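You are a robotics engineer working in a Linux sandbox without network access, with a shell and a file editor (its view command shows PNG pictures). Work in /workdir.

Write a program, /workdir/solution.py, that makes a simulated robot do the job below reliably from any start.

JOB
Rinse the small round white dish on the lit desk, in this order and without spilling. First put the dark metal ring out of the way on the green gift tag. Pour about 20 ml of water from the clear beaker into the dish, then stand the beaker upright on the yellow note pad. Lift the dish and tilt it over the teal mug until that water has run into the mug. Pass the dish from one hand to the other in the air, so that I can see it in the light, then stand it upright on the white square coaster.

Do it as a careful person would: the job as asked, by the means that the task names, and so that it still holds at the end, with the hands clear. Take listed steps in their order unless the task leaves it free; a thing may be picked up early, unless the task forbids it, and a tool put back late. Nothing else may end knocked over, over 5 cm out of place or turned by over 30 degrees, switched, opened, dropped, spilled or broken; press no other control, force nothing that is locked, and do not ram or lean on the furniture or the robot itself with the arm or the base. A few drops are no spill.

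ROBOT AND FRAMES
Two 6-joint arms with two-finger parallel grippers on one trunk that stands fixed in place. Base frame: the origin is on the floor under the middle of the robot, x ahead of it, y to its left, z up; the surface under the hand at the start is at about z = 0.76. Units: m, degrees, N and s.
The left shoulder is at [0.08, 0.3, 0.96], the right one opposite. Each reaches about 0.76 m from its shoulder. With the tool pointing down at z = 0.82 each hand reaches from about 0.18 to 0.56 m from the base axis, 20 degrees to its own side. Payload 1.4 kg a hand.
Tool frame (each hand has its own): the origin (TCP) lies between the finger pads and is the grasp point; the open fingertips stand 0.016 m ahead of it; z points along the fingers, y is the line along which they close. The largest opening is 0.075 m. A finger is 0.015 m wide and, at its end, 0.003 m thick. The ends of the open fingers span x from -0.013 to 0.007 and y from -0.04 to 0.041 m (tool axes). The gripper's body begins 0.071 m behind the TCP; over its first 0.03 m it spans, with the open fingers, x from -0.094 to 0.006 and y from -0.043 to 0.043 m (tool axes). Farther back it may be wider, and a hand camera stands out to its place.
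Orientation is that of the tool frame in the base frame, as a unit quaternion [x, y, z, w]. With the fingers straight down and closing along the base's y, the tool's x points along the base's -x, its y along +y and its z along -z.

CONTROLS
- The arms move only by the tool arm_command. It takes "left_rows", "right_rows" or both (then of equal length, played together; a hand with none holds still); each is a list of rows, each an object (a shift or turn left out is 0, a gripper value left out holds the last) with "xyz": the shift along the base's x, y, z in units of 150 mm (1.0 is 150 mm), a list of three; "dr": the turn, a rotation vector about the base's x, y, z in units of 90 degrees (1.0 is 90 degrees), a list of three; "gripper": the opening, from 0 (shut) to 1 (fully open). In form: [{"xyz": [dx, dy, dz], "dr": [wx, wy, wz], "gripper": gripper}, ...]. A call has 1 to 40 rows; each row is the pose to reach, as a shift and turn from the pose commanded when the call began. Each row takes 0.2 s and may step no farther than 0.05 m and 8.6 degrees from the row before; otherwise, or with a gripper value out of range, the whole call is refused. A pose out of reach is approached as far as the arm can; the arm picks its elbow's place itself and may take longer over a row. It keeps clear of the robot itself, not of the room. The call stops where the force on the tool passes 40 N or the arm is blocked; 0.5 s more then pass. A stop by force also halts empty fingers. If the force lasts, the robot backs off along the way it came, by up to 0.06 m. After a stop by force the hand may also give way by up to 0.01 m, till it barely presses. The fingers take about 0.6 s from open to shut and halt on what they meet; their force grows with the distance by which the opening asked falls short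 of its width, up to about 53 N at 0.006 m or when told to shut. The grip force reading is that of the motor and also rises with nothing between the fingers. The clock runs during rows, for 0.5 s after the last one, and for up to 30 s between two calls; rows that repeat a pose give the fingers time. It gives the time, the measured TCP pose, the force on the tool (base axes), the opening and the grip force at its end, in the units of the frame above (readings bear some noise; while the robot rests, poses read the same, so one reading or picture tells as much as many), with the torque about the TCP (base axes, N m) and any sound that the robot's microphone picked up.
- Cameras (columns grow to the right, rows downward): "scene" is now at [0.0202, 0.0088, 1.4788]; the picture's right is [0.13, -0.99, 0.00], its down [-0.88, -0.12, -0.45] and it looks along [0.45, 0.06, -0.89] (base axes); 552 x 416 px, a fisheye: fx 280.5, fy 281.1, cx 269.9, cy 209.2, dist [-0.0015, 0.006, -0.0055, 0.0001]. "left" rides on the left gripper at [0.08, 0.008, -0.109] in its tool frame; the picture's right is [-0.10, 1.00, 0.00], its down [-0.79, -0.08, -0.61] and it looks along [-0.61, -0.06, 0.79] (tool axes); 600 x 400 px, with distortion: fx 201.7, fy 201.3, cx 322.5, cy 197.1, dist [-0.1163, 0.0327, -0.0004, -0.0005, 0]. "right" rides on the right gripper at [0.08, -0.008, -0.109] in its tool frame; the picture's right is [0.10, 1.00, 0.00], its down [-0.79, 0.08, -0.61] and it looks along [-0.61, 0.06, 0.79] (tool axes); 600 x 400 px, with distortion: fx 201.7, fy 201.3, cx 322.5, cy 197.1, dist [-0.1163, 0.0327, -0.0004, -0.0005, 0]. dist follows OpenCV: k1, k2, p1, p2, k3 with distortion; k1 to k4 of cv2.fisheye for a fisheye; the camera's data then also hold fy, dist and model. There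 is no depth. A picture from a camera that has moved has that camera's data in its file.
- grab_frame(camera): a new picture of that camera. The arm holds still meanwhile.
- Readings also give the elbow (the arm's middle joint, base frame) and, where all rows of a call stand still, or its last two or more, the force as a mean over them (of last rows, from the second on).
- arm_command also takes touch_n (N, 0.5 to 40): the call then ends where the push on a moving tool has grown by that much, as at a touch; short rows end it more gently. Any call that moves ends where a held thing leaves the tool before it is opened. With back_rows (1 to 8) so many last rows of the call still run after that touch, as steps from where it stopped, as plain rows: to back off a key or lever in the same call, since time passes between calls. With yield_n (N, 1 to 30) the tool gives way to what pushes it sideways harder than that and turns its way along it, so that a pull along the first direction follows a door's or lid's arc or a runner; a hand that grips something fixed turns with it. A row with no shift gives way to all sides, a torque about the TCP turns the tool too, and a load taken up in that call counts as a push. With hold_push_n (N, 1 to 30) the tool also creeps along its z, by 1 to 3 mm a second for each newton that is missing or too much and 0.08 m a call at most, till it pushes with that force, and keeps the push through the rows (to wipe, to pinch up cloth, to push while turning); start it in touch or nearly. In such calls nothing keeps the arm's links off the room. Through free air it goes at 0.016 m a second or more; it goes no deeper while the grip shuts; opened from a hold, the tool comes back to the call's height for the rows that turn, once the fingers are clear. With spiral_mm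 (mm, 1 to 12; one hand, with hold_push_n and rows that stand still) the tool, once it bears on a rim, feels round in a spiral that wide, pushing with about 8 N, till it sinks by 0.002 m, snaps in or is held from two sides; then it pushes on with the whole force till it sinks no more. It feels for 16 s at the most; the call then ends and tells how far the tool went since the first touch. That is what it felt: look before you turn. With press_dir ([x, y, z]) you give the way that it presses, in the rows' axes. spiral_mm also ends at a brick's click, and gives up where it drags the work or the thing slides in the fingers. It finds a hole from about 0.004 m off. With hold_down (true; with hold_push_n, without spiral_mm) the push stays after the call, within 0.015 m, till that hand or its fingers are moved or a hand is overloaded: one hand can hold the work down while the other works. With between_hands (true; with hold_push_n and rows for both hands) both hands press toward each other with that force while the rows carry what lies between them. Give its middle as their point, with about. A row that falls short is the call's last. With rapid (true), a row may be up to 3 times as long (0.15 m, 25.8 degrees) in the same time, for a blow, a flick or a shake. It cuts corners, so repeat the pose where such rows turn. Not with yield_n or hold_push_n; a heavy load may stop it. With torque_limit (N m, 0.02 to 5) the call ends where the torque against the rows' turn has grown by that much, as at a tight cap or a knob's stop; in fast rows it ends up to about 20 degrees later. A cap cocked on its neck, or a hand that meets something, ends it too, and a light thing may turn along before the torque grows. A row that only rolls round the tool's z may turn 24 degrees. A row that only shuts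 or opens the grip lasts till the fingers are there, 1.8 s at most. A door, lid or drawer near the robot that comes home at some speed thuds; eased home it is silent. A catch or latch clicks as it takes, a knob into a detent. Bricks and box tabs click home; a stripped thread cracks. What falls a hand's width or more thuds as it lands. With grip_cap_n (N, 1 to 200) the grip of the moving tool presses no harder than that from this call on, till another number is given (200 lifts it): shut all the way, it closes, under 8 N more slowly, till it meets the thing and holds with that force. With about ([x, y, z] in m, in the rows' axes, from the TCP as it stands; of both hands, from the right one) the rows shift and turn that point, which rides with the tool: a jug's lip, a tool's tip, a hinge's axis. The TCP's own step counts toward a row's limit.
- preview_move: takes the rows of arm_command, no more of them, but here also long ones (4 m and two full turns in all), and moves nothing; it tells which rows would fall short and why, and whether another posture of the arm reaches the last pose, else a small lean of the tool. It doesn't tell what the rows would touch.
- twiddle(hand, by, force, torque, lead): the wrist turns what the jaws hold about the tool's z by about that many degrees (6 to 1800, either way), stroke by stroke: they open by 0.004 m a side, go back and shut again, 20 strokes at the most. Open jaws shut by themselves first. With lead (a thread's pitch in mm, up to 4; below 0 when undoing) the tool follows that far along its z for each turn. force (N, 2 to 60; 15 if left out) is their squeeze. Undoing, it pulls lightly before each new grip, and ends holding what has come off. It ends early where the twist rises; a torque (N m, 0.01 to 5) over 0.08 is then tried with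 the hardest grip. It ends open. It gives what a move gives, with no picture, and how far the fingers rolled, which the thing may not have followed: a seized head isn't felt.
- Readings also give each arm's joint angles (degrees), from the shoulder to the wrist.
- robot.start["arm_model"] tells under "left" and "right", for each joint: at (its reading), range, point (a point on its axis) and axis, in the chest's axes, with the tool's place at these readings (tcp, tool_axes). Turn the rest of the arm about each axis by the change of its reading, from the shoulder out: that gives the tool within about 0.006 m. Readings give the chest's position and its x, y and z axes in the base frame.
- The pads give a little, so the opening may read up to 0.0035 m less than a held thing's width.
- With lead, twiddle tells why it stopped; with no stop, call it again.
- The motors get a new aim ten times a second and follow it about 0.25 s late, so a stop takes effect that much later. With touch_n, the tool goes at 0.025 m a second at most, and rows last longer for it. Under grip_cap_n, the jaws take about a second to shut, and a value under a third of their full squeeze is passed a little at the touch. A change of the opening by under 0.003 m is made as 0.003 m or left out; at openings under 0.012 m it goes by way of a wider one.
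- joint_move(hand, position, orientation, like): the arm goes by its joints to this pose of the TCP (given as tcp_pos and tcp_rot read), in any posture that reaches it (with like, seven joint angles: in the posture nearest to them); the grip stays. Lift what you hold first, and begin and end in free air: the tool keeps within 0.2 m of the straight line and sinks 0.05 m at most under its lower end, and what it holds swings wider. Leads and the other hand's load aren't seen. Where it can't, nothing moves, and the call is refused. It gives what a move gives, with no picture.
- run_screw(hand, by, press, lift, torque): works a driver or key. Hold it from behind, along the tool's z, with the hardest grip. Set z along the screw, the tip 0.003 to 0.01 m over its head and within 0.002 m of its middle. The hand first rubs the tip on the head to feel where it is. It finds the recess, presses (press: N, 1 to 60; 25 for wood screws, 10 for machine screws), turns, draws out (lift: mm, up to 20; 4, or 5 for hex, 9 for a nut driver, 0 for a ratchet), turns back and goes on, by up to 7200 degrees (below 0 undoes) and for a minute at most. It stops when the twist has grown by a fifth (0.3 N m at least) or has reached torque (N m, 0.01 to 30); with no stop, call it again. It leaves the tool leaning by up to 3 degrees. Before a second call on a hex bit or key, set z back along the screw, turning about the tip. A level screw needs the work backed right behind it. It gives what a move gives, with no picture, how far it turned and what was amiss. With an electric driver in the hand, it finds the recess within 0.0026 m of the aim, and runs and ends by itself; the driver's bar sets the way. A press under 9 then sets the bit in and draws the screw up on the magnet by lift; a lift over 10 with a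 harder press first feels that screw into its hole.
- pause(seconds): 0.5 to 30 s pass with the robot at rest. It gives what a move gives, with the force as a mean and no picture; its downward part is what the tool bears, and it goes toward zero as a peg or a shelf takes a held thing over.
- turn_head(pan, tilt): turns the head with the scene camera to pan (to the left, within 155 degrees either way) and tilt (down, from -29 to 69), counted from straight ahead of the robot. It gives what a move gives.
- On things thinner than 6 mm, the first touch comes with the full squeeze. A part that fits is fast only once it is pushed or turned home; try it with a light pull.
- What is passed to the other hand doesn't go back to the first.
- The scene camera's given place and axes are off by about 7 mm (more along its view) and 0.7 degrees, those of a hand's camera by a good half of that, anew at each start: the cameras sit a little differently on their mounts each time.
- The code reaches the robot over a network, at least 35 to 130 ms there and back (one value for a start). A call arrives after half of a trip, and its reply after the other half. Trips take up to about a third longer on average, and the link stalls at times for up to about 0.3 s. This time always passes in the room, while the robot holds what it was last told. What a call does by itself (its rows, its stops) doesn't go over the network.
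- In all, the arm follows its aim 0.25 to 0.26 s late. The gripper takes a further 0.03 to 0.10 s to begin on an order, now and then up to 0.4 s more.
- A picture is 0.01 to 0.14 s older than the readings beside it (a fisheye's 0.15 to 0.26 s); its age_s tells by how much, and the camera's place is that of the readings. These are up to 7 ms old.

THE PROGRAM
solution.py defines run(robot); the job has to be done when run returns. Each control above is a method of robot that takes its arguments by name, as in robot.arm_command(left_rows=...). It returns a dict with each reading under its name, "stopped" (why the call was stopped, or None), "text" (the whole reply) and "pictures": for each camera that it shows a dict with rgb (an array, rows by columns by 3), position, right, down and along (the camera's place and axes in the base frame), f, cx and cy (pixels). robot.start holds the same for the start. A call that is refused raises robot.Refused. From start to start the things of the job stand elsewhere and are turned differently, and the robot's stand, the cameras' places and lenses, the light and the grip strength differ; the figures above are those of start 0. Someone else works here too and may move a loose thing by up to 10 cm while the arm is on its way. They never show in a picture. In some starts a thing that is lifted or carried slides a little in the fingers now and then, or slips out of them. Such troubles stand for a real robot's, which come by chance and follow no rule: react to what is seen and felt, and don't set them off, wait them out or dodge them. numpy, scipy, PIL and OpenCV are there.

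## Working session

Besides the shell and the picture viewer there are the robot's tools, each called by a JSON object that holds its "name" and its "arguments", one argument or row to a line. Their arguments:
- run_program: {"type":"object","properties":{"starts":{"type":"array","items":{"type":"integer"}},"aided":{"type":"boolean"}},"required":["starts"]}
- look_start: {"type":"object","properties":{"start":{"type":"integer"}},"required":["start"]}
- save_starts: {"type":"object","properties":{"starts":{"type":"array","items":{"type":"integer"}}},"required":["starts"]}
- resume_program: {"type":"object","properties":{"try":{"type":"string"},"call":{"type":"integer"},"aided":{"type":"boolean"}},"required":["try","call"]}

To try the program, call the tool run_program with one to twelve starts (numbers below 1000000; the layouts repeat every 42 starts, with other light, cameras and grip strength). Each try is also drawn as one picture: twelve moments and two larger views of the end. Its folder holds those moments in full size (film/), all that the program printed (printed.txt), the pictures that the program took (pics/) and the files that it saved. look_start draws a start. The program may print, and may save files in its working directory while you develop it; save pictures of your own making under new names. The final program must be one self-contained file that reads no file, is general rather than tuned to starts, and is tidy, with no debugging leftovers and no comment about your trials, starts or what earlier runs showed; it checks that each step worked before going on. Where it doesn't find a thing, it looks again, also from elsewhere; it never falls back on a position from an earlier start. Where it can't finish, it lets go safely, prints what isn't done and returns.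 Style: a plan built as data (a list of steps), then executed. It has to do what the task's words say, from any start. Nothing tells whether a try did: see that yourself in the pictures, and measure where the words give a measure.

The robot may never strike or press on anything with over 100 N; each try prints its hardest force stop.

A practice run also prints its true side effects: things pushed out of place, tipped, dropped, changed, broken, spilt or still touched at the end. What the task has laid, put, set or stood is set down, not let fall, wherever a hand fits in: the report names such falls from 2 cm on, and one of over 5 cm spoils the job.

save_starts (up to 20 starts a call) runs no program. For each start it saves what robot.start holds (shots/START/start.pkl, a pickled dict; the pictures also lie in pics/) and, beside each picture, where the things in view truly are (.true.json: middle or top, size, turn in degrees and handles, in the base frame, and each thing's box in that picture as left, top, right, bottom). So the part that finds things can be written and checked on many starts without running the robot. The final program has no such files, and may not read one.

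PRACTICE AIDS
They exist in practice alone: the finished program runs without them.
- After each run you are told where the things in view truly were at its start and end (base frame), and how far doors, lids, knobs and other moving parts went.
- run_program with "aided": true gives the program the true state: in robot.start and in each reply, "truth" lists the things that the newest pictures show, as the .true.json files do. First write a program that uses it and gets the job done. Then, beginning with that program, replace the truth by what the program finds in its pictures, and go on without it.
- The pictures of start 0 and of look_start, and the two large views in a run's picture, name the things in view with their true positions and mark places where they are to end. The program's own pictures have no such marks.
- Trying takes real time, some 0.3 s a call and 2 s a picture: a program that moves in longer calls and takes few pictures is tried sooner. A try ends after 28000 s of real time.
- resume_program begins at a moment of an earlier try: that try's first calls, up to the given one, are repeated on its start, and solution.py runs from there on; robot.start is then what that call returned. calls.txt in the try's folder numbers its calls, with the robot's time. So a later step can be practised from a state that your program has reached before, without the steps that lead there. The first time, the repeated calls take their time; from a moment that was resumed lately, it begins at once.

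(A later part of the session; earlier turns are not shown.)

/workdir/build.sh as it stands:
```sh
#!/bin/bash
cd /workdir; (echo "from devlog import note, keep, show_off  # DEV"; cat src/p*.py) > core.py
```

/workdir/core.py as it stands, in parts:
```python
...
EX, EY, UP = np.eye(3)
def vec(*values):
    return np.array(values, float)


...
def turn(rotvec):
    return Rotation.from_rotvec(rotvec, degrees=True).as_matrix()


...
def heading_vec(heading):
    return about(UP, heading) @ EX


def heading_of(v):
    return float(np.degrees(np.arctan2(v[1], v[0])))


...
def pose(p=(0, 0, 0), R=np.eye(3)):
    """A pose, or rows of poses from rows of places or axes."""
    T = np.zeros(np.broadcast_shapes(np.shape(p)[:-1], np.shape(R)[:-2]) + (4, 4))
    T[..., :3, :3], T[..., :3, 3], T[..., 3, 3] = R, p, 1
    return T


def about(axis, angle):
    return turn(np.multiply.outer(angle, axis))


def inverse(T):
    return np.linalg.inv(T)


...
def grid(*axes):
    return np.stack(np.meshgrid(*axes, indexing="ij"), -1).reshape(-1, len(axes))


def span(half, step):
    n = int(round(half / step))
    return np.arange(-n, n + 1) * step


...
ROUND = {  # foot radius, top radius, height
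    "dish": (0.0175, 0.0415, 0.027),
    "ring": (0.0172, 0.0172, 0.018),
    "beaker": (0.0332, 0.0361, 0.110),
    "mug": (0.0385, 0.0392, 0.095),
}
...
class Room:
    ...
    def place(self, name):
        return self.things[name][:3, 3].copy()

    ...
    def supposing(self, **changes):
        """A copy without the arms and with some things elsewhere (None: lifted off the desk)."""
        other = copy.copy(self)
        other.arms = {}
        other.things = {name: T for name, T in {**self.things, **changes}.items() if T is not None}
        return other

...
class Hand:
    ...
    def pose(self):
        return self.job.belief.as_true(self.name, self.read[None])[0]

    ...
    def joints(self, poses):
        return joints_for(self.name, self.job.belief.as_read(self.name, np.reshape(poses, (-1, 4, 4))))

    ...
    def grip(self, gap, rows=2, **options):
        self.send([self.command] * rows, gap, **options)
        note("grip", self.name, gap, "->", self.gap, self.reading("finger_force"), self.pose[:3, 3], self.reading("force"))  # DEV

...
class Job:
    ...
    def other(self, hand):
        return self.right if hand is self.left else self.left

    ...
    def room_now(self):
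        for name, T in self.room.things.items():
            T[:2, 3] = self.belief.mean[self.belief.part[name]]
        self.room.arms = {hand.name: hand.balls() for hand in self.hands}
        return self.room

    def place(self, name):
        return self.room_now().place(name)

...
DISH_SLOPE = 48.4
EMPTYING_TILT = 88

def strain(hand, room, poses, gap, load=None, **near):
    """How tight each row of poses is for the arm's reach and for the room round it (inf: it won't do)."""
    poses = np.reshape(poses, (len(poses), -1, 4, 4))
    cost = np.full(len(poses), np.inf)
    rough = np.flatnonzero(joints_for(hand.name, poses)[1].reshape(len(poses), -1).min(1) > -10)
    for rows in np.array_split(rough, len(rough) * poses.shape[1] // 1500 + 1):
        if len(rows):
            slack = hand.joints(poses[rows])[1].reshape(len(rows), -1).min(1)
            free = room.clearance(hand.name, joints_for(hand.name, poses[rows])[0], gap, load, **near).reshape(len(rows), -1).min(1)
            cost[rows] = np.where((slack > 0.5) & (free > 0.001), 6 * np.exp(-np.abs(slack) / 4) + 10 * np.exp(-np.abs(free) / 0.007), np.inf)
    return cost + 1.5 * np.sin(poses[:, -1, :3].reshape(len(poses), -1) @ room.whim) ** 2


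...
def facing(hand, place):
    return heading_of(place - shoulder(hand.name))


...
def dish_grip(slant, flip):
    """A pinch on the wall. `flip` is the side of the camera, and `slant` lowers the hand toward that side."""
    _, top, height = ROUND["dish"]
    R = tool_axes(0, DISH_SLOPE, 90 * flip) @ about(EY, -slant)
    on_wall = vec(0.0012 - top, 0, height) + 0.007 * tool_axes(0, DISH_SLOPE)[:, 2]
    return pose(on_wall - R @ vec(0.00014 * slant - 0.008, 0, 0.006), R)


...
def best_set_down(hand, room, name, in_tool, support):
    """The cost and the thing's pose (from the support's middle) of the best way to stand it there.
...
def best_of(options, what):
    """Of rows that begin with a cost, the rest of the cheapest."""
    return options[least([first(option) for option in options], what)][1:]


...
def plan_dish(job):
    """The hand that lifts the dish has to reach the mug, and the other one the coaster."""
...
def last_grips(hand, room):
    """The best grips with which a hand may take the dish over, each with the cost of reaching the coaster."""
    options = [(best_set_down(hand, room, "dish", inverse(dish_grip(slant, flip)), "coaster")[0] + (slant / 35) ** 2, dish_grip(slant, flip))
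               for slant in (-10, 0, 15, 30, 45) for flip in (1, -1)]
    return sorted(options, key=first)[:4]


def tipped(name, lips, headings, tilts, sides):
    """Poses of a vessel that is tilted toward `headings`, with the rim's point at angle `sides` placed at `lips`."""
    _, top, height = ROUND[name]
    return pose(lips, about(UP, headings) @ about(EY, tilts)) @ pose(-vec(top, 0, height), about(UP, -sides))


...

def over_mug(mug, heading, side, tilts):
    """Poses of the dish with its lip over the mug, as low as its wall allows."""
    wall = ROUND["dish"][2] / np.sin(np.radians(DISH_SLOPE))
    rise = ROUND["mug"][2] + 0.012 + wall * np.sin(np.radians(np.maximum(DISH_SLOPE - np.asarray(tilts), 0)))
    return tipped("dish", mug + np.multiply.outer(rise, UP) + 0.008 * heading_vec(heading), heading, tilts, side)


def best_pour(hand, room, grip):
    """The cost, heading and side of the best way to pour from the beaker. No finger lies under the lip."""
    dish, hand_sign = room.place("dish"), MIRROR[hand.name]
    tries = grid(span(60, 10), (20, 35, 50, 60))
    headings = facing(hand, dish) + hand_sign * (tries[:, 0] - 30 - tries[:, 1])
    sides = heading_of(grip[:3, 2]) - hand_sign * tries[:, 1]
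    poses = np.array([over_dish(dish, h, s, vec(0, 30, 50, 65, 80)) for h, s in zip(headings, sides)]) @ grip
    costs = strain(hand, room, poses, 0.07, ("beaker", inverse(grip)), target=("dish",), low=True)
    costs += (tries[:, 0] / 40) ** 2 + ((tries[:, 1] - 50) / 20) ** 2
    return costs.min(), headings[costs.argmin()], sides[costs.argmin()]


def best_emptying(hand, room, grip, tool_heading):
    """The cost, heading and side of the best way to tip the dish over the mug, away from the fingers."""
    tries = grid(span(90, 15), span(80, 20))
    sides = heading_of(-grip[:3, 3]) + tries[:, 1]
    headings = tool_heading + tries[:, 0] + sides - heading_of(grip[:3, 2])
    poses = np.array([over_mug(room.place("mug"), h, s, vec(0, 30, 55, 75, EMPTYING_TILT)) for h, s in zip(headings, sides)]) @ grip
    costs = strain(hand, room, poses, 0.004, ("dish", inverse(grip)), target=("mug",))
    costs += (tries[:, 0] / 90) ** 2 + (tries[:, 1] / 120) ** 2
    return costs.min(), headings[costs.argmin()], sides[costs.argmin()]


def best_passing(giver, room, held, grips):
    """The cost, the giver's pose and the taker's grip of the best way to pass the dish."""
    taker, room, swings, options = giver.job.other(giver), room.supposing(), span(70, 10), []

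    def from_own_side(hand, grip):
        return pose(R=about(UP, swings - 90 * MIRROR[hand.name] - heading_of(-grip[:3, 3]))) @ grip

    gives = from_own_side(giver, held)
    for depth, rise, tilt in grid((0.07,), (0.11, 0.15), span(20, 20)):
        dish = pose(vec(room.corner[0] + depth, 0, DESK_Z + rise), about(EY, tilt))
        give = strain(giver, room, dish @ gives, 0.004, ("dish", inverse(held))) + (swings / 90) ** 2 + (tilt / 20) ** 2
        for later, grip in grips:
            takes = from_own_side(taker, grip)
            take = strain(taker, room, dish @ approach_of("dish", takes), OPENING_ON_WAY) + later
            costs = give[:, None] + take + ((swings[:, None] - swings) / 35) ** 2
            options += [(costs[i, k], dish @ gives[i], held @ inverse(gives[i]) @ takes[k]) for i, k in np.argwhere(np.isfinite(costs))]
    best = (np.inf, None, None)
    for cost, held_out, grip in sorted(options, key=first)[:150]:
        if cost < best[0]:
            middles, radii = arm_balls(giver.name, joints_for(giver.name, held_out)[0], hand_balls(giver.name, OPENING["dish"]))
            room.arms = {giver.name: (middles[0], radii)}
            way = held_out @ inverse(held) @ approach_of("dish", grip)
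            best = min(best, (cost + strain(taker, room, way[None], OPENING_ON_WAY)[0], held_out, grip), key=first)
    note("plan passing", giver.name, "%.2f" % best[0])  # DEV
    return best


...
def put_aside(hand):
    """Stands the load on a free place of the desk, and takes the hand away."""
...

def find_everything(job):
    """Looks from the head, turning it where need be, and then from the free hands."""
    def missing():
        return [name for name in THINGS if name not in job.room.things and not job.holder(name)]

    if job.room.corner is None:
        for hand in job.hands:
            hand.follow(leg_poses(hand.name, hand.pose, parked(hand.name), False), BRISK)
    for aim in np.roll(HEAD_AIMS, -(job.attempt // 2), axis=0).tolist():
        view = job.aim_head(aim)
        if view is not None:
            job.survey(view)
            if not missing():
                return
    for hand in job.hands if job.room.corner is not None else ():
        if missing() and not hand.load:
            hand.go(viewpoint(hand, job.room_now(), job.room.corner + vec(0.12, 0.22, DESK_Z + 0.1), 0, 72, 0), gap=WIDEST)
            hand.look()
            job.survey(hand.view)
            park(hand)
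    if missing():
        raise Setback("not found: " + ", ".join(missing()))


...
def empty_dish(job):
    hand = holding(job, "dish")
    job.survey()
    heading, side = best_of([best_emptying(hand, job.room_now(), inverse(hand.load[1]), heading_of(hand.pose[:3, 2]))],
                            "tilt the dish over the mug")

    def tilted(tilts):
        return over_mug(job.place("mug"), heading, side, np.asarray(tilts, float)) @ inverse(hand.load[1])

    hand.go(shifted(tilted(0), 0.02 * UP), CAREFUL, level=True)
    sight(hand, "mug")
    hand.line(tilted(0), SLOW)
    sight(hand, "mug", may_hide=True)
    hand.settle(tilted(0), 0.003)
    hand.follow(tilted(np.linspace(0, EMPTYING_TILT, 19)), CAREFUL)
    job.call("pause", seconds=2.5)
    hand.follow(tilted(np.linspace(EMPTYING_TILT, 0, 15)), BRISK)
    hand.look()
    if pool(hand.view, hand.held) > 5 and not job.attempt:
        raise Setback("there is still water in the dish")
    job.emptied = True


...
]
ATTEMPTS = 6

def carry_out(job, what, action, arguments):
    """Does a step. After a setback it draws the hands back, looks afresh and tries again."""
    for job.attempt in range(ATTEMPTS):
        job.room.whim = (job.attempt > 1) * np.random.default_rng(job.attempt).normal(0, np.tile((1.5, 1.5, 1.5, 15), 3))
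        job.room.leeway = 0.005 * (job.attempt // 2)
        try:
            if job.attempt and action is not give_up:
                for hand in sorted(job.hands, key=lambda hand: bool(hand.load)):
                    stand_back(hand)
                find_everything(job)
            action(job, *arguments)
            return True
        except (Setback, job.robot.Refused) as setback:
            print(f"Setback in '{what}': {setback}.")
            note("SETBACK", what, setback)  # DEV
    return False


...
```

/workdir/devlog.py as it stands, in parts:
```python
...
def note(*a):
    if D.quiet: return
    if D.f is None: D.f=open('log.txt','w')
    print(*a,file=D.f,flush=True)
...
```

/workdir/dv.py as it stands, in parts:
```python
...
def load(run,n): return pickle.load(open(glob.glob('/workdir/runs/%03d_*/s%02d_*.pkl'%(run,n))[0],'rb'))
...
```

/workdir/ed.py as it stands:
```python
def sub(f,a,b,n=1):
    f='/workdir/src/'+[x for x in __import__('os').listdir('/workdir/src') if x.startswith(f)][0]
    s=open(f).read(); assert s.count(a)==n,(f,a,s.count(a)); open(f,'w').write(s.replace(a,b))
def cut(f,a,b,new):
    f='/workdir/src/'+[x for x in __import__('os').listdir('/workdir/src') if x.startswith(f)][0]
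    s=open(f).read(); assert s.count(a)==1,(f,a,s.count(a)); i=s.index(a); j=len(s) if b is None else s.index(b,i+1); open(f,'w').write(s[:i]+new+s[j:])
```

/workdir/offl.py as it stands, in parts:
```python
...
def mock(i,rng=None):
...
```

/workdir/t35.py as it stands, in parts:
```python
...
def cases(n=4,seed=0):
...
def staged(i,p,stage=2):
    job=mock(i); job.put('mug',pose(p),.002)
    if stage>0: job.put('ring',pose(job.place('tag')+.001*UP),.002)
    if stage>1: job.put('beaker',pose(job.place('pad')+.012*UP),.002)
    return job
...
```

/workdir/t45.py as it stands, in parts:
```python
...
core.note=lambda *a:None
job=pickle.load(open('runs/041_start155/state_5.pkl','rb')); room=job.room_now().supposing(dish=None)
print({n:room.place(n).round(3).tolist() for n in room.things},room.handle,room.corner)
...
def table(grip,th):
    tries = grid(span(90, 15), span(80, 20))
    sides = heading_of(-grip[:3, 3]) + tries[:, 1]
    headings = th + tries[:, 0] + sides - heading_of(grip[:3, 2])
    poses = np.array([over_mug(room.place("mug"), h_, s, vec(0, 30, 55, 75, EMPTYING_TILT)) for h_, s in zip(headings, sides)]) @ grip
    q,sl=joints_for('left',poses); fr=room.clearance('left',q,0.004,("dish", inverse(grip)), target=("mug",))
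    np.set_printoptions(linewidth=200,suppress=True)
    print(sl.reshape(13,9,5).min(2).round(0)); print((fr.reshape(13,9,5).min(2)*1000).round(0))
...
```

```bash
cd /workdir; cat > t46.py <<'E'
from t35 import *
L=[]; core.note=lambda *a:L.append(a)
part=int(sys.argv[1]); rng=np.random.default_rng(7+part)
def old_emptying(hand, room, grip, tool_heading):
    tries = grid(span(90, 15), span(80, 20))
    sides = heading_of(-grip[:3, 3]) + tries[:, 1]
    headings = tool_heading + tries[:, 0] + sides - heading_of(grip[:3, 2])
    poses = np.array([over_mug(room.place("mug"), h, s, vec(0, 30, 55, 75, EMPTYING_TILT)) for h, s in zip(headings, sides)]) @ grip
    costs = strain(hand, room, poses, 0.004, ("dish", inverse(grip)), target=("mug",))
    costs += (tries[:, 0] / 90) ** 2 + (tries[:, 1] / 120) ** 2
    return costs.min(),tries[costs.argmin()]
def jog(g,s=.003,a=3.5):
    return pose(rng.normal(0,s,3),turn(rng.normal(0,a,3)))@g
cs=[(i,mock(i).place('mug')) for i in range(30)]+cases(1,3)
for i,p in cs[part::2]:
    j=staged(i,p)
    for h in j.hands: j.belief.mean[j.belief.part[h.name]][20:22]=rng.normal(0,.009,2)
    t=time.time()
    try: h,g=plan_dish(j)
    except Setback: print(i,'PLAN FAIL'); continue
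    t=time.time()-t
    room=j.room_now().supposing(dish=None); th=heading_of(g[:3,2]); o=[];n=[];sd=[]
    for k in range(6):
        gg=jog(g); o.append(old_emptying(h,room,gg,th)[0]); c,hd,s=best_emptying(h,room,gg,th); n.append(c); sd.append((s-heading_of(-gg[:3,3])))
    ps=[];dn=[]
    lg=last_grips(j.other(h),room)
    for k in range(2):
        c,_,tg=best_passing(h,room,jog(g),lg); ps.append(c)
        if tg is not None: dn+= [best_set_down(j.other(h),room,'dish',inverse(jog(tg)),'coaster')[0] for _ in range(2)]
    print('%2d %-5s %.0fs old %5.1f new %5.1f sides %s pass %5.1f down %5.1f'%(i,h.name,t,max(o),max(n),np.round(sd).astype(int).tolist(),max(ps),max(dn,default=np.inf)),flush=True)
E
python - <<'E'
from ed import *
sub('p8','''    tries = grid(span(90, 15), span(80, 20))
    sides = heading_of(-grip''','''    tries = grid(span(90, 10), span(120, 15))
    sides = heading_of(-grip''')
sub('p8','''    costs += (tries[:, 0] / 90) ** 2 + (tries[:, 1] / 120) ** 2
''','''    costs += (tries[:, 0] / 90) ** 2 + (tries[:, 1] / 120) ** 2 + (tries[:, 1] / 105) ** 8
''')
E
./build.sh; (python t46.py 0 > /tmp/a0.txt 2>&1 &  python t46.py 1 > /tmp/a1.txt 2>&1; wait); cat /tmp/a0.txt /tmp/a1.txt
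```

```text
 0 left  3s old   0.4 new   0.3 sides [-45, -45, -60, -45, -45, -45] pass   1.4 down   1.6
 2 right 10s old   1.3 new   1.0 sides [-60, -60, -45, 60, -60, 60] pass   4.5 down   3.5
 4 left  3s old   0.4 new   0.4 sides [-60, -45, -45, -60, -60, -45] pass   1.8 down   1.3
 6 right 2s old   2.1 new   2.0 sides [60, 45, -45, -60, 60, -60] pass   3.8 down   2.3
 8 right 4s old   0.5 new   0.5 sides [60, 60, 60, 60, 60, 60] pass   1.0 down   0.5
10 left  4s old   0.4 new   0.4 sides [-45, -60, -45, -45, -60, -60] pass   2.3 down   1.2
12 right 3s old   0.3 new   0.3 sides [45, 45, 45, 45, 45, 45] pass   1.1 down   0.4
14 left  5s old   0.5 new   0.3 sides [-60, -60, -60, -60, -60, -45] pass   2.0 down   0.7
16 left  5s old   0.4 new   0.3 sides [-30, -30, -30, -30, -30, -45] pass   1.8 down   2.2
18 right 6s old   0.4 new   0.4 sides [45, 60, 45, 45, 45, 45] pass   1.7 down   1.3
20 right 16s old   0.4 new   0.3 sides [45, 30, 45, 45, 45, 45] pass   3.7 down   2.5
22 right 4s old   0.5 new   0.6 sides [-60, -60, -60, 45, -60, -60] pass   2.8 down   0.4
24 left  6s old   0.4 new   0.4 sides [-45, -45, -45, -45, -45, -45] pass   1.9 down   1.6
26 left  5s old   0.4 new   0.4 sides [-60, -60, -45, -60, -60, -60] pass   2.0 down   1.2
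28 right 6s old   3.0 new   0.9 sides [-45, -60, -60, -60, -60, -60] pass   1.3 down   0.2
 0 left  7s old   0.3 new   0.3 sides [-45, -60, -45, -45, -45, -60] pass   3.4 down   3.0
 2 left  7s old   0.3 new   0.3 sides [-45, -45, -45, -45, -45, -45] pass   4.3 down   3.2
 4 right 12s old   0.7 new   0.7 sides [45, 45, 45, 45, 45, 60] pass   3.4 down   5.5
 6 left  10s old   inf new   inf sides [-60, -60, -60, -120, -60, -60] pass   1.7 down   0.9
 8 right 12s old   0.7 new   0.6 sides [60, 60, 75, 75, 75, 75] pass   3.3 down   2.8
10 right 21s old   0.7 new   0.7 sides [60, 60, -60, 60, -60, -60] pass   6.3 down   5.6
12 right 9s old   0.4 new   0.4 sides [60, 60, 45, 60, 60, 60] pass   2.2 down   1.9
14 left  5s old   0.5 new   0.4 sides [-60, -60, -60, -60, -60, -60] pass   2.0 down   2.0
16 left  4s old   0.4 new   0.4 sides [-45, -45, -45, -45, -45, -45] pass   1.0 down   0.8
18 left  5s old   0.4 new   0.3 sides [-45, -45, -60, -45, -45, -45] pass   2.6 down   1.7
20 left  4s old   0.4 new   0.4 sides [-45, -45, -45, -45, -45, -45] pass   2.4 down   2.3
22 left  3s old   0.3 new   0.3 sides [-45, -30, -45, -45, -45, -45] pass   2.0 down   2.2
24 left  7s old   0.4 new   0.3 sides [-45, -45, -45, -45, -45, -45] pass   2.9 down   1.9
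26 left  3s old   0.4 new   0.3 sides [-45, -45, -45, -45, -45, -45] pass   1.7 down   0.5
28 left  3s old   0.4 new   0.3 sides [-45, -45, -45, -60, -45, -45] pass   1.5 down   1.0
 1 left  7s old   0.4 new   0.3 sides [-45, -45, -45, -45, -45, -45] pass   2.2 down   2.6
 3 left  3s old   0.6 new   0.9 sides [-75, -75, -75, -75, -75, -75] pass   1.0 down   0.4
 5 right 13s old   1.7 new   3.3 sides [-45, -45, -45, -45, -45, -60] pass   4.8 down   4.4
 7 left  9s old   0.7 new   0.7 sides [-60, -60, -75, -75, -75, -75] pass   2.6 down   2.8
 9 right 6s old   0.4 new   0.4 sides [45, 45, 60, 60, 60, 60] pass   2.0 down   0.6
11 left  4s old   0.6 new   0.7 sides [-75, -75, -75, -75, -75, -75] pass   1.5 down   0.5
13 right 6s old   0.8 new   0.8 sides [-75, -75, -75, -60, -75, -60] pass   1.3 down   0.3
15 left  3s old   0.4 new   0.3 sides [-45, -45, -45, -45, -45, -45] pass   2.0 down   0.4
17 left  5s old   inf new   6.0 sides [-75, -75, -75, -75, -75, -90] pass   2.0 down   0.9
19 left  6s old   0.5 new   0.6 sides [-75, -60, -60, -60, -60, -60] pass   3.0 down   1.9
21 left  5s old   0.4 new   0.4 sides [-45, -60, -60, -45, -45, -60] pass   1.5 down   1.7
23 left  3s old   0.7 new   0.7 sides [-60, -75, -75, -75, -75, -75] pass   2.6 down   2.5
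25 left  7s old   0.3 new   0.3 sides [-45, -45, -45, -45, -45, -45] pass   2.0 down   1.7
27 left  6s old   0.6 new   0.5 sides [-45, -60, -60, -60, -60, -60] pass   1.6 down   1.6
29 left  4s old   inf new   inf sides [-120, -75, -75, -75, -120, -75] pass   3.9 down   3.1
 1 left  6s old   0.5 new   0.5 sides [-60, -60, -60, -60, -60, -60] pass   1.7 down   1.4
 3 left  4s old   0.8 new   0.8 sides [-75, -75, -75, -75, -75, -75] pass   1.4 down   1.0
 5 left  5s old   0.4 new   0.3 sides [-45, -45, -45, -45, -45, -45] pass   1.9 down   2.0
 7 left  4s old   0.3 new   0.4 sides [-45, -30, -30, -45, -45, -30] pass   1.7 down   1.3
 9 left  3s old   0.4 new   0.3 sides [-45, -45, -45, -60, -45, -45] pass   1.4 down   1.3
11 left  7s old   0.4 new   0.4 sides [-45, -45, -45, -45, -45, -45] pass   2.1 down   1.8
13 left  4s old   0.4 new   0.3 sides [-45, -45, -45, -45, -45, -45] pass   1.4 down   0.8
15 right 4s old   0.4 new   0.4 sides [60, 60, 60, 45, 60, 60] pass   1.6 down   0.9
17 left  7s old   0.4 new   0.4 sides [-45, -60, -45, -45, -60, -60] pass   4.3 down   3.8
19 left  4s old   0.7 new   0.9 sides [-75, -75, -90, -75, -75, -75] pass   2.6 down   1.1
21 left  9s old   0.3 new   0.3 sides [-60, -45, -45, -60, -60, -60] pass   2.2 down   2.3
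23 left  3s old   0.9 new   0.9 sides [-60, 45, -45, -45, -45, -45] pass   2.6 down   2.3
25 left  3s old   0.7 new   0.7 sides [-60, -45, -60, -45, -45, -60] pass   1.9 down   1.5
27 left  4s old   inf new   1.2 sides [90, 75, 75, 90, 75, 90] pass   1.8 down   0.3
29 left  11s old   0.5 new   0.5 sides [-75, -60, -60, -60, -60, -60] pass   9.9 down  11.0
```

```bash
cd /workdir; cat t32.py; ls runs | grep ^041; python t32.py $(ls runs | grep ^041_start | sed 's/041_start/41:/')
```

```text
from dv import *
import sys,re
ims=[];lab=[]
for a in sys.argv[1:]:
    r,st=map(int,a.split(':')); dr='runs/%03d_start%d/'%(r,st); log=open(dr+'log.txt').read()
    L=re.findall(r'(?:LEVEL \S+ margin (\S+) ml (\S+) pool (\S+))|(PULSE)',log); seq=[]; cur=[]
    for m,ml,p,pu in L:
        if pu: seq.append(cur); cur=[]
        else: cur=(float(ml),float(p),float(m))
    seq.append(cur); f=seq[0][0]
    print(a,'fill %.0f'%f,' '.join('| out %.1f in %.1f'%(f-s[0],s[1]) for s in seq[1:]), re.findall(r'pour plan (.*)',log)[0][:40], re.findall(r'PULSE.*(\[.*\])',log))
    ks=re.findall(r'> k(\d+)_\w+_dish',log[log.find('===== 6'):])
    d=kl(r,st,int(ks[0])); v=d['view']; D=d['hand']['things']['dish'][:3,3]
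    ims.append(topdown(v,D+[0,.06,0],0,half=.085,res=.0005)); lab.append(a)
save(ims,6,lab)
041_start128
041_start129
041_start131
041_start134
041_start135
041_start138
041_start141
041_start142
041_start145
041_start146
041_start150
041_start155
41:128 fill 141 | out 19.2 in 18.5 left -60.0 50.0 ['[5.2 5.7 6.2 6.8 7.3]']
41:129 fill 159 | out 19.7 in 18.5 left -50.00000000000001 50.0000000000000 ['[5.2 5.8 6.3 6.8 7.3]']
41:131 fill 150 | out 17.9 in 15.6 | out 22.0 in 20.1 left -70.0 50.0 ['[5.2 5.7 6.2 6.8 7.3]', '[4.1 4.3]']
41:134 fill 149 | out 20.0 in 19.0 left -49.99999999999999 50.0 ['[5.2 5.7 6.2 6.8 7.3]']
41:135 fill 133 | out 13.0 in 14.6 | out 20.2 in 22.2 left -109.99999999999999 59.999999999999 ['[5.2 5.7 6.2 6.8 7.3]', '[5.6 6. ]']
41:138 fill 147 | out 20.2 in 22.8 left -100.0 50.00000000000001 ['[5.2 5.7 6.2 6.8 7.3]']
41:141 fill 153 | out 18.5 in 17.0 left -110.00000000000001 60.0 ['[5.2 5.7 6.3 6.8 7.3]']
41:142 fill 119 | out 20.8 in 18.0 left -70.0 50.0 ['[5.2 5.7 6.3 6.8 7.3]']
41:145 fill 154 | out 16.4 in 17.0 | out 22.1 in 21.1 left -60.00000000000001 50.0 ['[5.2 5.7 6.3 6.8 7.3]', '[4.  4.2]']
41:146 fill 136 | out 17.1 in 18.5 left -59.99999999999999 50.0000000000000 ['[5.2 5.7 6.2 6.8 7.3]']
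41:150 fill 130 | out 16.2 in 16.0 | out 20.5 in 19.5 left -59.99999999999999 50.0000000000000 ['[5.2 5.7 6.2 6.8 7.3]', '[4.3 4.6]']
41:155 fill 160 | out 16.9 in 17.5 left -60.0 50.0 ['[5.2 5.8 6.3 6.8 7.3]']
```

View /workdir/v/m.png

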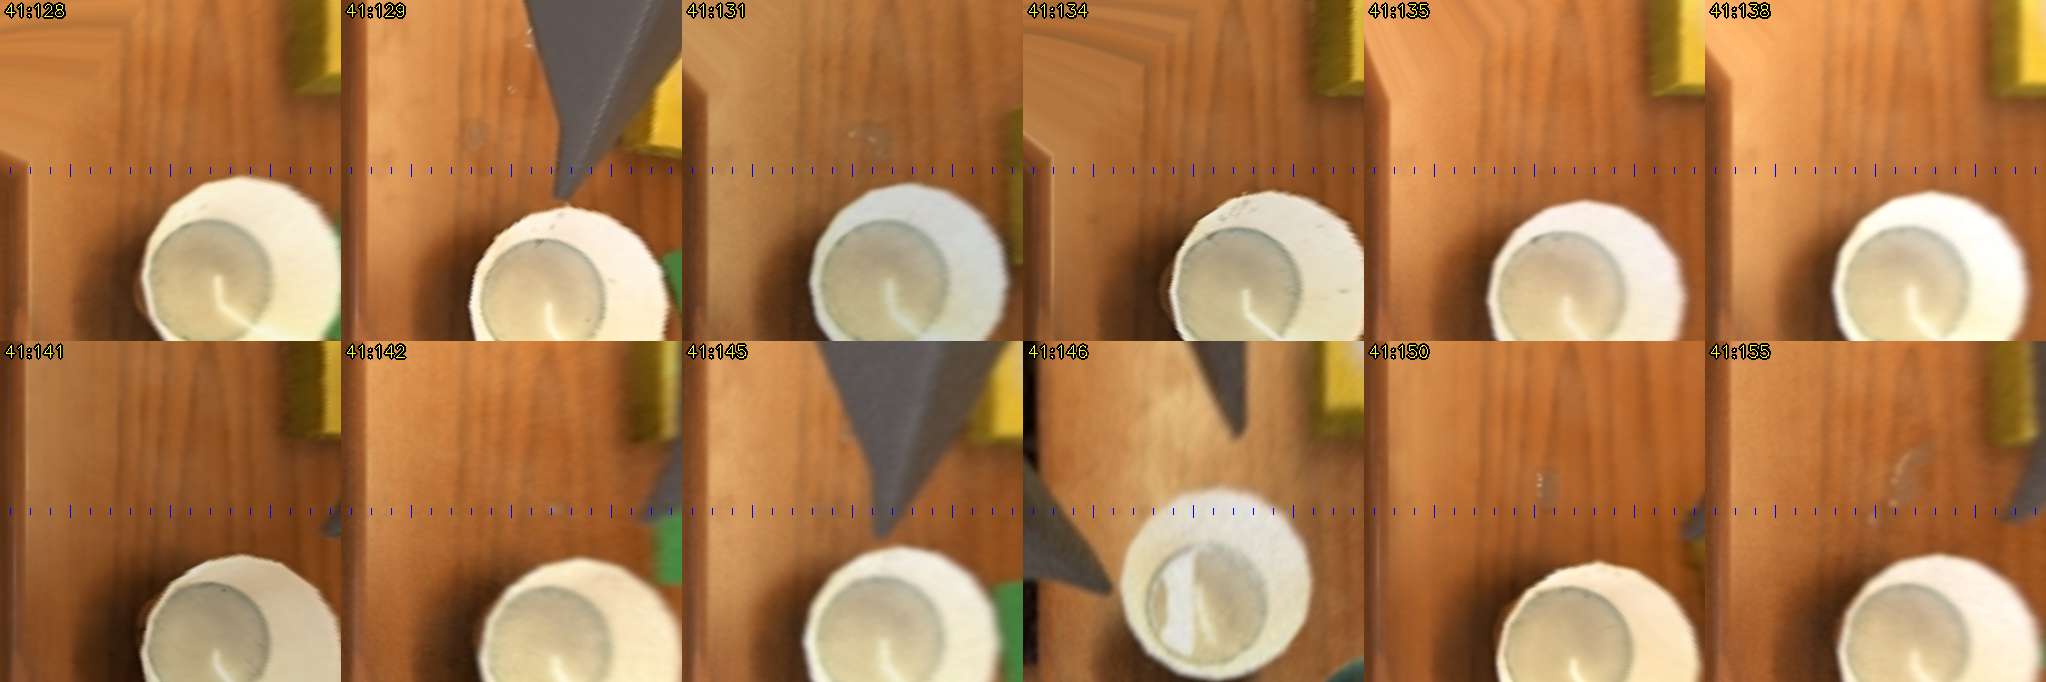

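```bash
cd /workdir; cat > t47.py <<'E'
from offl import *
import pickle
core.note=lambda *a:None
np.set_printoptions(linewidth=220,suppress=True)
job=pickle.load(open('runs/041_start155/state_5.pkl','rb')); room=job.room_now().supposing(dish=None)
d=pickle.load(open('runs/041_start155/k054_left_held.pkl','rb'))['hand']; print(d.keys())
h=job.left
real=inverse(d['load'][1])
plan=pose(R=about(UP,-63.17))@dish_grip(20,-1)
for grip in plan,real:
    th=heading_of(plan[:3,2])
    print('best',best_emptying(h,room,grip,th), heading_of(grip[:3,2]), heading_of(-grip[:3,3]))
    for side in(-60,-75,-90,-105):
        print('side',side)
        for sw in(-30,-20,-10,0,10,20):
            s=heading_of(-grip[:3,3])+side; hd=th+sw+s-heading_of(grip[:3,2])
            q,sl=h.joints(over_mug(room.place('mug'),hd,s,vec(0,30,55,75,88))@grip)
            print('  ',sw,sl.round(0),q[0].round(),q[-1].round())
E
python t47.py
```

```text
dict_keys(['name', 'pose', 'mount', 'gap', 'load', 'things'])
best (np.float64(1.3615843715099836), np.float64(-132.87918349716506), np.float64(-142.87918349716506)) -34.438056309492424 -52.879183497165066
side -60
   -30 [-35. -16.   4.  17.  23.] [34. 69. 31. 36. 67. 44.] [ 58.  64.  53. -14. 138. -19.]
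   -20 [-8. -9. -9. -7. -3.] [36. 68. 31. 34. 75. 53.] [ 60.  74.  31.   3. 149. -12.]
   -10 [ 13. -10. -29. -41. -41.] [38. 62. 43. 27. 84. 62.] [ 61.  73.  31.  15. 159.   0.]
   0 [  24.  -17.  -58.  -88. -100.] [41. 56. 54. 22. 93. 71.] [ 61.  72.  31.  44. 167.  28.]
   10 [  28.  -32.  -95. -150. -194.] [ 44.  54.  58.  22. 102.  81.] [ 62.  72.  31.  93. 168.  79.]
   20 [  26.  -55. -137. -209. -256.] [ 47.  54.  56.  26. 111.  91.] [ 61.  75.  31. 122. 163. 111.]
side -75
   -30 [-42.   5.  34.  46.  36.] [34. 69. 31. 36. 68. 44.] [ 54.  57.  80. -52. 120. -20.]
   -20 [-16.  13.  31.  39.  41.] [36. 68. 31. 33. 76. 53.] [ 57.  61.  71. -47. 133. -20.]
   -10 [ 5. 15. 23. 28. 29.] [38. 66. 35. 31. 84. 62.] [ 59.  68.  59. -40. 146. -20.]
   0 [18.  9.  5.  7.  6.] [41. 59. 48. 24. 93. 71.] [ 61.  78.  36. -29. 157. -21.]
   10 [ 23.  -4. -27. -31. -26.] [ 43.  56.  53.  24. 102.  80.] [ 62.  81.  31. -26. 168. -21.]
   20 [  22.  -27.  -73. -106.  -64.] [ 47.  56.  52.  28. 111.  91.] [ 63.  83.  31. -46. 179. -39.]
side -90
   -30 [-49.  19.  46.  31.  15.] [35. 69. 31. 35. 68. 45.] [ 48.  62.  86. -73. 101. -11.]
   -20 [-23.  26.  46.  32.  16.] [36. 69. 31. 33. 76. 54.] [ 52.  63.  83. -72. 115. -14.]
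   -10 [-3. 29. 43. 34. 17.] [38. 68. 31. 32. 84. 62.] [ 56.  67.  76. -71. 128. -18.]
   0 [10. 27. 37. 37. 20.] [41. 63. 41. 28. 93. 71.] [ 59.  72.  65. -68. 140. -23.]
   10 [17. 20. 25. 25. 15.] [ 43.  60.  47.  26. 102.  80.] [ 61.  82.  45. -65. 152. -31.]
   20 [ 17.   1.  -2.   1. -27.] [ 46.  59.  47.  30. 110.  90.] [ 62.  90.  31. -72. 162. -46.]
side -105
   -30 [-53.  24.  42.  16.   2.] [36. 69. 31. 35. 68. 45.] [ 43.  72.  79. -86.  85.   4.]
   -20 [-30.  32.  41.  15.   1.] [37. 69. 31. 33. 76. 54.] [ 47.  72.  81. -87.  98.  -1.]
   -10 [-11.  36.  41.  15.   1.] [39. 68. 31. 32. 85. 63.] [ 51.  73.  78. -87. 111.  -6.]
   0 [ 3. 36. 44. 16.  1.] [41. 67. 33. 32. 93. 71.] [ 54.  76.  72. -87. 123. -13.]
   10 [ 9. 32. 39. 17.  2.] [ 43.  63.  40.  30. 102.  80.] [ 57.  81.  60. -86. 135. -21.]
   20 [ 9. 22. 27. 19.  4.] [ 46.  63.  40.  34. 110.  90.] [ 60.  94.  35. -81. 145. -32.]
best (np.float64(1.150733141007591), np.float64(-128.90804588865902), np.float64(-128.79231133050004)) -34.32232175133345 -53.792311330500034
side -60
   -30 [-35. -14.   7.  20.  26.] [34. 69. 31. 36. 67. 44.] [ 58.  62.  56. -18. 137. -19.]
   -20 [-9. -8. -5. -2.  2.] [36. 68. 31. 34. 75. 53.] [ 60.  74.  32.  -0. 148. -14.]
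   -10 [ 12.  -8. -25. -35. -33.] [38. 62. 43. 27. 84. 62.] [ 61.  73.  31.  11. 158.  -3.]
   0 [ 23. -15. -53. -80. -88.] [41. 57. 53. 22. 93. 71.] [ 61.  72.  31.  37. 167.  22.]
   10 [  28.  -30.  -90. -142. -184.] [ 44.  54.  58.  21. 102.  80.] [ 62.  72.  31.  89. 169.  75.]
   20 [  26.  -53. -133. -204. -251.] [ 47.  54.  56.  26. 111.  91.] [ 61.  75.  31. 121. 164. 111.]
side -75
   -30 [-43.   6.  35.  47.  35.] [34. 69. 31. 35. 68. 44.] [ 54.  58.  81. -53. 119. -20.]
   -20 [-17.  14.  33.  41.  39.] [36. 69. 31. 33. 75. 53.] [ 57.  61.  73. -49. 132. -20.]
   -10 [ 4. 16. 25. 31. 30.] [38. 66. 34. 31. 84. 62.] [ 59.  67.  60. -43. 144. -21.]
   0 [18. 11.  9. 12.  9.] [41. 60. 48. 24. 93. 71.] [ 61.  77.  40. -33. 156. -22.]
   10 [ 23.  -2. -22. -24. -22.] [ 43.  57.  53.  24. 102.  80.] [ 62.  82.  31. -30. 167. -24.]
   20 [ 22. -25. -67. -93. -66.] [ 46.  57.  52.  27. 111.  90.] [ 63.  85.  31. -57. 177. -48.]
side -90
   -30 [-49.  19.  46.  29.  14.] [35. 69. 31. 35. 68. 45.] [ 48.  62.  86. -74. 100. -11.]
   -20 [-24.  26.  47.  30.  14.] [36. 69. 31. 33. 76. 54.] [ 52.  64.  83. -74. 113. -14.]
   -10 [-4. 29. 44. 33. 16.] [38. 68. 31. 32. 84. 62.] [ 55.  67.  77. -72. 126. -18.]
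   0 [10. 28. 38. 37. 18.] [41. 63. 41. 28. 93. 71.] [ 58.  72.  66. -70. 139. -23.]
   10 [17. 21. 27. 26. 17.] [ 43.  60.  47.  26. 102.  80.] [ 61.  81.  47. -67. 150. -31.]
   20 [ 17.   3.   2.   4. -24.] [ 46.  59.  47.  30. 110.  90.] [ 62.  90.  31. -73. 160. -45.]
side -105
   -30 [-54.  24.  41.  15.   1.] [36. 69. 31. 35. 68. 45.] [ 42.  73.  78. -87.  84.   5.]
   -20 [-30.  32.  40.  14.  -0.] [37. 69. 31. 33. 76. 54.] [ 46.  72.  80. -88.  97.   0.]
   -10 [-11.  36.  40.  14.  -0.] [39. 68. 31. 32. 85. 63.] [ 50.  73.  78. -88. 110.  -5.]
   0 [ 2. 36. 43. 14.  0.] [41. 68. 32. 32. 93. 71.] [ 54.  76.  72. -88. 122. -12.]
   10 [ 9. 33. 40. 16.  1.] [ 43.  63.  40.  30. 102.  80.] [ 57.  81.  61. -87. 134. -20.]
   20 [ 9. 23. 27. 17.  5.] [ 46.  63.  40.  33. 110.  90.] [ 60.  93.  37. -83. 144. -31.]
```

```bash
cd /workdir; cat src/p1*.py
```

```text
import contextlib
import copy
import itertools

import cv2
import numpy as np
from scipy.ndimage import gaussian_filter1d
from scipy.spatial.transform import Rotation

# ----------------------------------------------------------------------------
# Geometry. Lengths are in m, angles in degrees, poses are 4 x 4 matrices.
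# ----------------------------------------------------------------------------

EX, EY, UP = np.eye(3)


def vec(*values):
    return np.array(values, float)


def unit(v):
    return v / np.maximum(np.linalg.norm(v, axis=-1, keepdims=True), 1e-12)


def turn(rotvec):
    return Rotation.from_rotvec(rotvec, degrees=True).as_matrix()


def rotvec_of(R):
    return Rotation.from_matrix(R).as_rotvec(degrees=True)


def heading_vec(heading):
    return about(UP, heading) @ EX


def heading_of(v):
    return float(np.degrees(np.arctan2(v[1], v[0])))


def angle_between(a, b):
    return float(np.degrees(np.arccos(np.clip(unit(a) @ unit(b), -1, 1))))


def pose(p=(0, 0, 0), R=np.eye(3)):
    """A pose, or rows of poses from rows of places or axes."""
    T = np.zeros(np.broadcast_shapes(np.shape(p)[:-1], np.shape(R)[:-2]) + (4, 4))
    T[..., :3, :3], T[..., :3, 3], T[..., 3, 3] = R, p, 1
    return T


def about(axis, angle):
    return turn(np.multiply.outer(angle, axis))


def inverse(T):
    return np.linalg.inv(T)


def carry(T, points):
    return np.asarray(points, float) @ T[:3, :3].T + T[:3, 3]


def shifted(T, shift):
    return pose(T[..., :3, 3] + shift, T[..., :3, :3])


def turned_about(T, point, rotvec):
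    R = turn(rotvec)
    return pose(point + R @ (T[:3, 3] - point), R @ T[:3, :3])


def tool_axes(heading, pitch, roll=0.0):
    """Fingers along `heading`, `pitch` below level; at roll 0 the camera hangs underneath."""
    return about(UP, heading) @ about(EY, 90 + pitch) @ about(UP, roll)


def between(A, B, share):
    R = turn(share * rotvec_of(B[:3, :3] @ A[:3, :3].T)) @ A[:3, :3]
    return pose(A[:3, 3] + share * (B[:3, 3] - A[:3, 3]), R)


def difference(A, B):
    """Shift and turn that lead from pose A to pose B."""
    return B[:3, 3] - A[:3, 3], rotvec_of(B[:3, :3] @ A[:3, :3].T)


def circle(radius, z, angles):
    angles = np.asarray(angles, float)
    return np.stack([radius * np.cos(angles), radius * np.sin(angles), np.full(angles.shape, z)], -1)


def grid(*axes):
    return np.stack(np.meshgrid(*axes, indexing="ij"), -1).reshape(-1, len(axes))


def span(half, step):
    n = int(round(half / step))
    return np.arange(-n, n + 1) * step
```

```bash
cd /workdir; python - <<'E'
from ed import *
cut('p8','def over_mug(','def best_pour(','''def over_mug(mug, heading, twist, side, tilts):
    """Poses of the dish with its lip over the mug, as low as its wall allows. It swings by `twist` as it tips."""
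    wall = ROUND["dish"][2] / np.sin(np.radians(DISH_SLOPE))
    rise = ROUND["mug"][2] + 0.012 + wall * np.sin(np.radians(np.maximum(DISH_SLOPE - tilts, 0)))
    headings = heading + twist * tilts / EMPTYING_TILT
    return tipped("dish", mug + np.multiply.outer(rise, UP) + 0.008 * heading_vec(headings), headings, tilts, side)


''')
cut('p8','def best_emptying(','def best_passing(','''def best_emptying(hand, room, grip, tool_heading):
    """The cost, heading, twist and side of the best way to tip the dish over the mug, away from the fingers."""
    swings, twists, asides = grid(span(90, 15), span(40, 20), span(90, 15)).T
    sides = heading_of(-grip[:3, 3]) + asides
    headings = tool_heading + swings + sides - heading_of(grip[:3, 2])
    poses = np.stack([over_mug(room.place("mug"), headings, twists, sides, tilt) for tilt in (0, 30, 55, 75, EMPTYING_TILT)], 1)
    costs = strain(hand, room, poses @ grip, 0.004, ("dish", inverse(grip)), target=("mug",))
    costs += (swings / 90) ** 2 + (twists / 45) ** 2 + (asides / 120) ** 2
    return costs.min(), headings[costs.argmin()], twists[costs.argmin()], sides[costs.argmin()]


''')
sub('p9','''    heading, side = best_of([best_emptying(hand, job.room_now(), inverse(hand.load[1]), heading_of(hand.pose[:3, 2]))],
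                            "tilt the dish over the mug")
''','''    way = best_of([best_emptying(hand, job.room_now(), inverse(hand.load[1]), heading_of(hand.pose[:3, 2]))], "tilt the dish over the mug")
    note("emptying", way, heading_of(-inverse(hand.load[1])[:3, 3]))  # DEV
''')
sub('p9','over_mug(job.place("mug"), heading, side, np','over_mug(job.place("mug"), *way, np')
E
./build.sh; sed -i 's/over_mug(room.place("mug"), h, s, vec/over_mug(room.place("mug"), h, 0, s, vec/; s/c,hd,s=best_emptying(h,room,gg,th); n.append(c); sd.append((s-heading_of(-gg\[:3,3\])))/c,hd,tw,s=best_emptying(h,room,gg,th); n.append(c); sd.append(tw)/' t46.py;  (python t46.py 0 > /tmp/a0.txt 2>&1 &  python t46.py 1 > /tmp/a1.txt 2>&1; wait); cat /tmp/a0.txt /tmp/a1.txt | awk '$7>0.6 || $5>0.9 || /FAIL|Error/'
```

```text
 2 left  9s old   2.1 new   1.4 sides [-20, -20, -20, -20, -20, -20] pass   2.9 down   2.6
 6 right 3s old   1.9 new   1.8 sides [0, -20, 0, 0, -20, 0] pass   3.4 down   3.1
28 right 7s old   3.0 new   1.2 sides [-20, -20, 0, -20, 0, 0] pass   1.3 down   0.2
 6 right 10s old   1.2 new   0.9 sides [0, 0, 0, 0, 0, 0] pass   4.6 down   2.0
14 left  6s old   5.5 new   0.7 sides [0, 0, 0, 0, 0, 0] pass   2.0 down   2.2
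 3 left  4s old   0.6 new   0.7 sides [0, 0, 0, 0, 0, 0] pass   1.0 down   0.4
 5 right 12s old   1.7 new   1.7 sides [0, -40, 0, -20, 0, 0] pass   4.8 down   4.4
 7 left  9s old   0.7 new   0.7 sides [0, 0, -20, 0, -20, 0] pass   2.6 down   2.8
13 right 5s old   0.8 new   0.7 sides [0, -20, 0, 0, 0, 0] pass   1.3 down   0.3
17 left  6s old   inf new   3.6 sides [0, -20, 0, 0, 0, -20] pass   2.0 down   0.9
19 left  6s old   inf new   1.1 sides [-20, 0, 0, 0, 0, 0] pass   3.3 down   1.4
29 left  4s old   inf new   inf sides [-40, 0, 0, 0, -40, -20] pass   3.9 down   3.1
 3 left  5s old   0.8 new   0.7 sides [0, 0, 0, 0, 0, 0] pass   1.4 down   1.0
19 left  4s old   0.7 new   0.7 sides [0, 0, 0, 0, 0, 0] pass   2.6 down   1.1
23 left  3s old   0.9 new   0.8 sides [-20, -20, -20, -20, 0, -20] pass   2.6 down   2.3
25 left  4s old   0.7 new   0.7 sides [-20, -20, 20, 20, -20, 0] pass   1.9 down   1.5
27 left  3s old   inf new   1.1 sides [0, 0, 20, 0, 0, 0] pass   1.8 down   0.3
```

```bash
cd /workdir; python - <<'E'
from ed import *
sub('p8','def strain(hand, room, poses, gap, load=None, **near):','def strain(hand, room, poses, gap, load=None, margin=4, **near):')
sub('p8','6 * np.exp(-np.abs(slack) / 4)','6 * np.exp(-np.abs(slack) / margin)')
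sub('p8','''poses @ grip, 0.004, ("dish", inverse(grip)), target=("mug",))''','''poses @ grip, 0.004, ("dish", inverse(grip)), margin=12, target=("mug",))''')
sub('p8','''def over_mug(mug, heading, twist, side, tilts):''','''def over_mug(hand, room, heading, twist, side, tilts):''')
sub('p8','''    headings = heading + twist * tilts / EMPTYING_TILT
    return tipped("dish", mug + np''','''    headings = heading + twist * tilts / EMPTYING_TILT
    aim = room.place("mug") - 1.5 * room.leeway * heading_vec(facing(hand, room.place("mug")))
    return tipped("dish", aim + np''')
sub('p8','over_mug(room.place("mug"), headings','over_mug(hand, room, headings')
sub('p9','over_mug(job.place("mug"), *way','over_mug(hand, job.room_now(), *way')
sub('pa','''                find_everything(job)
            action''','''                    if hand.load and job.attempt == NEW_GRIP_AT:
                        put_aside(hand)
                find_everything(job)
            action''')
sub('pa','ATTEMPTS = 6','ATTEMPTS, NEW_GRIP_AT = 7, 4')
sub('pa','0.005 * (job.attempt // 2)','0.005 * min(job.attempt // 2, 2)')
E
./build.sh; cat src/p7*.py; sed -i 's/over_mug(room.place("mug"), h, 0, s, vec/over_mug(hand, room, h, 0, s, vec/' t46.py;  (python t46.py 0 > /tmp/a0.txt 2>&1 &  python t46.py 1 > /tmp/a1.txt 2>&1; wait); cat /tmp/a0.txt /tmp/a1.txt | awk '$7>2 || $5>2 || /FAIL|Error/'
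```

```text
# ----------------------------------------------------------------------------
# The robot and what it knows of the desk
# ----------------------------------------------------------------------------

HEAD_AIMS = ((0, 55), (12, 50), (-12, 60))


def parked(name):
    return pose(vec(0.29, 0.37 * MIRROR[name], 0.97), tool_axes(0, 55))


class Job:
    def __init__(self, robot):
        self.robot, self.readings = robot, robot.start
        self.belief, self.room = Belief(), Room()
        self.left, self.right = self.hands = [Hand(self, name) for name in HANDS]
        self.head = None
        self.attempt = 0
        self.placed, self.beaker_fill, self.dips, self.emptied, self.passed_to = set(), None, 0, False, None

    def call(self, control, **arguments):
        self.readings = getattr(self.robot, control)(**arguments)
        return self.readings

    def dump(self, tag):  # DEV
        __import__("devrun").dump(self, tag)  # DEV

    def picture(self, camera):
        return View(self.robot.grab_frame(camera=camera)["pictures"][camera])

    def other(self, hand):
        return self.right if hand is self.left else self.left

    def holder(self, name):
        return next((hand for hand in self.hands if hand.load and hand.load[0] == name), None)

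    def room_now(self):
        for name, T in self.room.things.items():
            T[:2, 3] = self.belief.mean[self.belief.part[name]]
        self.room.arms = {hand.name: hand.balls() for hand in self.hands}
        return self.room

    def place(self, name):
        return self.room_now().place(name)

    def put(self, name, T, spread):
        self.room.things[name] = T.copy()
        self.belief.put(name, T[:3, 3], spread)

    def aim_head(self, aim):
        """Turns the head, and sets its camera right by the furniture."""
        self.call("turn_head", pan=aim[0], tilt=aim[1])
        self.call("pause", seconds=0.5)
        self.head = pose(), np.zeros(3)
        view = self.overview()
        R, _ = view.room_turn(1.0)
        view.pose[:3, :3] = R @ view.pose[:3, :3]
        corner, fit = find_desk(view)
        note("desk", corner, "fit %.2f" % fit, rotvec_of(R))  # DEV
        if fit < 0.4:
            return None
        if self.room.corner is None:
            self.room.corner = corner * vec(1, 1, 0)
        self.head = pose(R=R), self.room.corner - corner
        view.pose[:3, 3] += self.head[1]
        return view

    def overview(self):
        view = self.picture("scene")
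        view.pose = pose(view.eye + self.head[1], self.head[0][:3, :3] @ view.pose[:3, :3])
        for hand in self.hands:
            view.hide_balls(*hand.balls(loaded=False))
            if hand.load:
                view.hide(carry(hand.held, solid_points(hand.load[0])))
        return view

    def survey(self, view=None):
        """Checks all loose things, from the head unless a view is given. Gives the names of those that moved."""
        view, room, moved = view or self.overview(), self.room_now(), []
        for name in THINGS:
            if self.holder(name):
                continue
            known = room.things.get(name)
            found, score, hidden = known, 0.0, False
            if known is not None:
                part = unhidden(view, room, name, known[:3, 3])
                found, score, _ = find_thing(part, name, known, grid(span(0.012, 0.002), span(0.012, 0.002), [0]))
                hidden = share_in_sight(part, name, known) < 0.6
            if score < SEEN_WELL:
                found, score = self.search(view, name)
            if hidden and (score < 0.9 - 0.1 * self.attempt or share_in_sight(unhidden(view, room, name, found[:3, 3]), name, found) < 0.95):
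                continue
            note("survey", name, "score %.2f" % score, "hidden" * int(hidden), found[:3, 3], "" if known is None else ((found - known)[:2, 3] * 1000).round())  # DEV
            if score >= SEEN_WELL and (known is None or np.linalg.norm((found - known)[:2, 3]) > (0.02 if hidden else 0.01)):
                self.put(name, found, 0.0025)
                moved.append(name)
                note("MOVED" * (known is not None), name)  # DEV
                if name == "mug":
                    room.handle = find_handle(view, found)
        keep("scene", view, list(room.things.items()))  # DEV
        return moved

    def shows(self, name):
        """Whether the head sees a thing upright at its known place."""
        known = self.room_now().things[name]
        view = unhidden(self.overview(), self.room, name, known[:3, 3])
        return find_thing(view, name, known, grid(span(0.008, 0.002), span(0.008, 0.002), [0]))[1] >= SEEN_WELL

    def search(self, view, name):
        """Looks for a thing anywhere: in the dish, on the desk or on a flat thing."""
        room, nearby = self.room, grid(span(0.012, 0.002), span(0.012, 0.002), [0])
        if name == "ring" and "dish" in room.things:
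            found, score, _ = find_thing(view, name, pose(room.place("dish") + RING_SEAT * UP), nearby)
            if score > SEEN_WELL:
                return found, score
        view = unhidden(view, room, name)
        found, score, _ = find_on_desk(view, name, room.corner)
        for support in FLAT.keys() & room.things.keys() if name in ROUND else ():
            if np.linalg.norm((found - room.things[support])[:2, 3]) < FLAT[support][0] / 2:
                return find_thing(view, name, shifted(found, FLAT[support][2] * UP), nearby)[:2]
        return found, score
 2 left  11s old   2.1 new   2.3 sides [-20, -20, -20, -20, -20, -20] pass   2.9 down   2.6
 6 right 3s old   1.9 new   2.5 sides [20, 20, 0, 0, 0, -20] pass   3.4 down   3.1
14 left  7s old   5.5 new   1.3 sides [-20, -20, 0, -20, -20, -20] pass   2.0 down   2.2
17 left  6s old   inf new   5.5 sides [-20, -20, 0, -20, -20, -20] pass   2.0 down   0.9
19 left  7s old   inf new   2.9 sides [-20, -20, 0, 0, -20, 0] pass   3.3 down   1.4
29 left  4s old   inf new   inf sides [-40, -20, 0, -20, -40, -20] pass   3.9 down   3.1
27 left  4s old   inf new   1.9 sides [20, 0, 0, 0, 0, 0] pass   1.8 down   0.3
```

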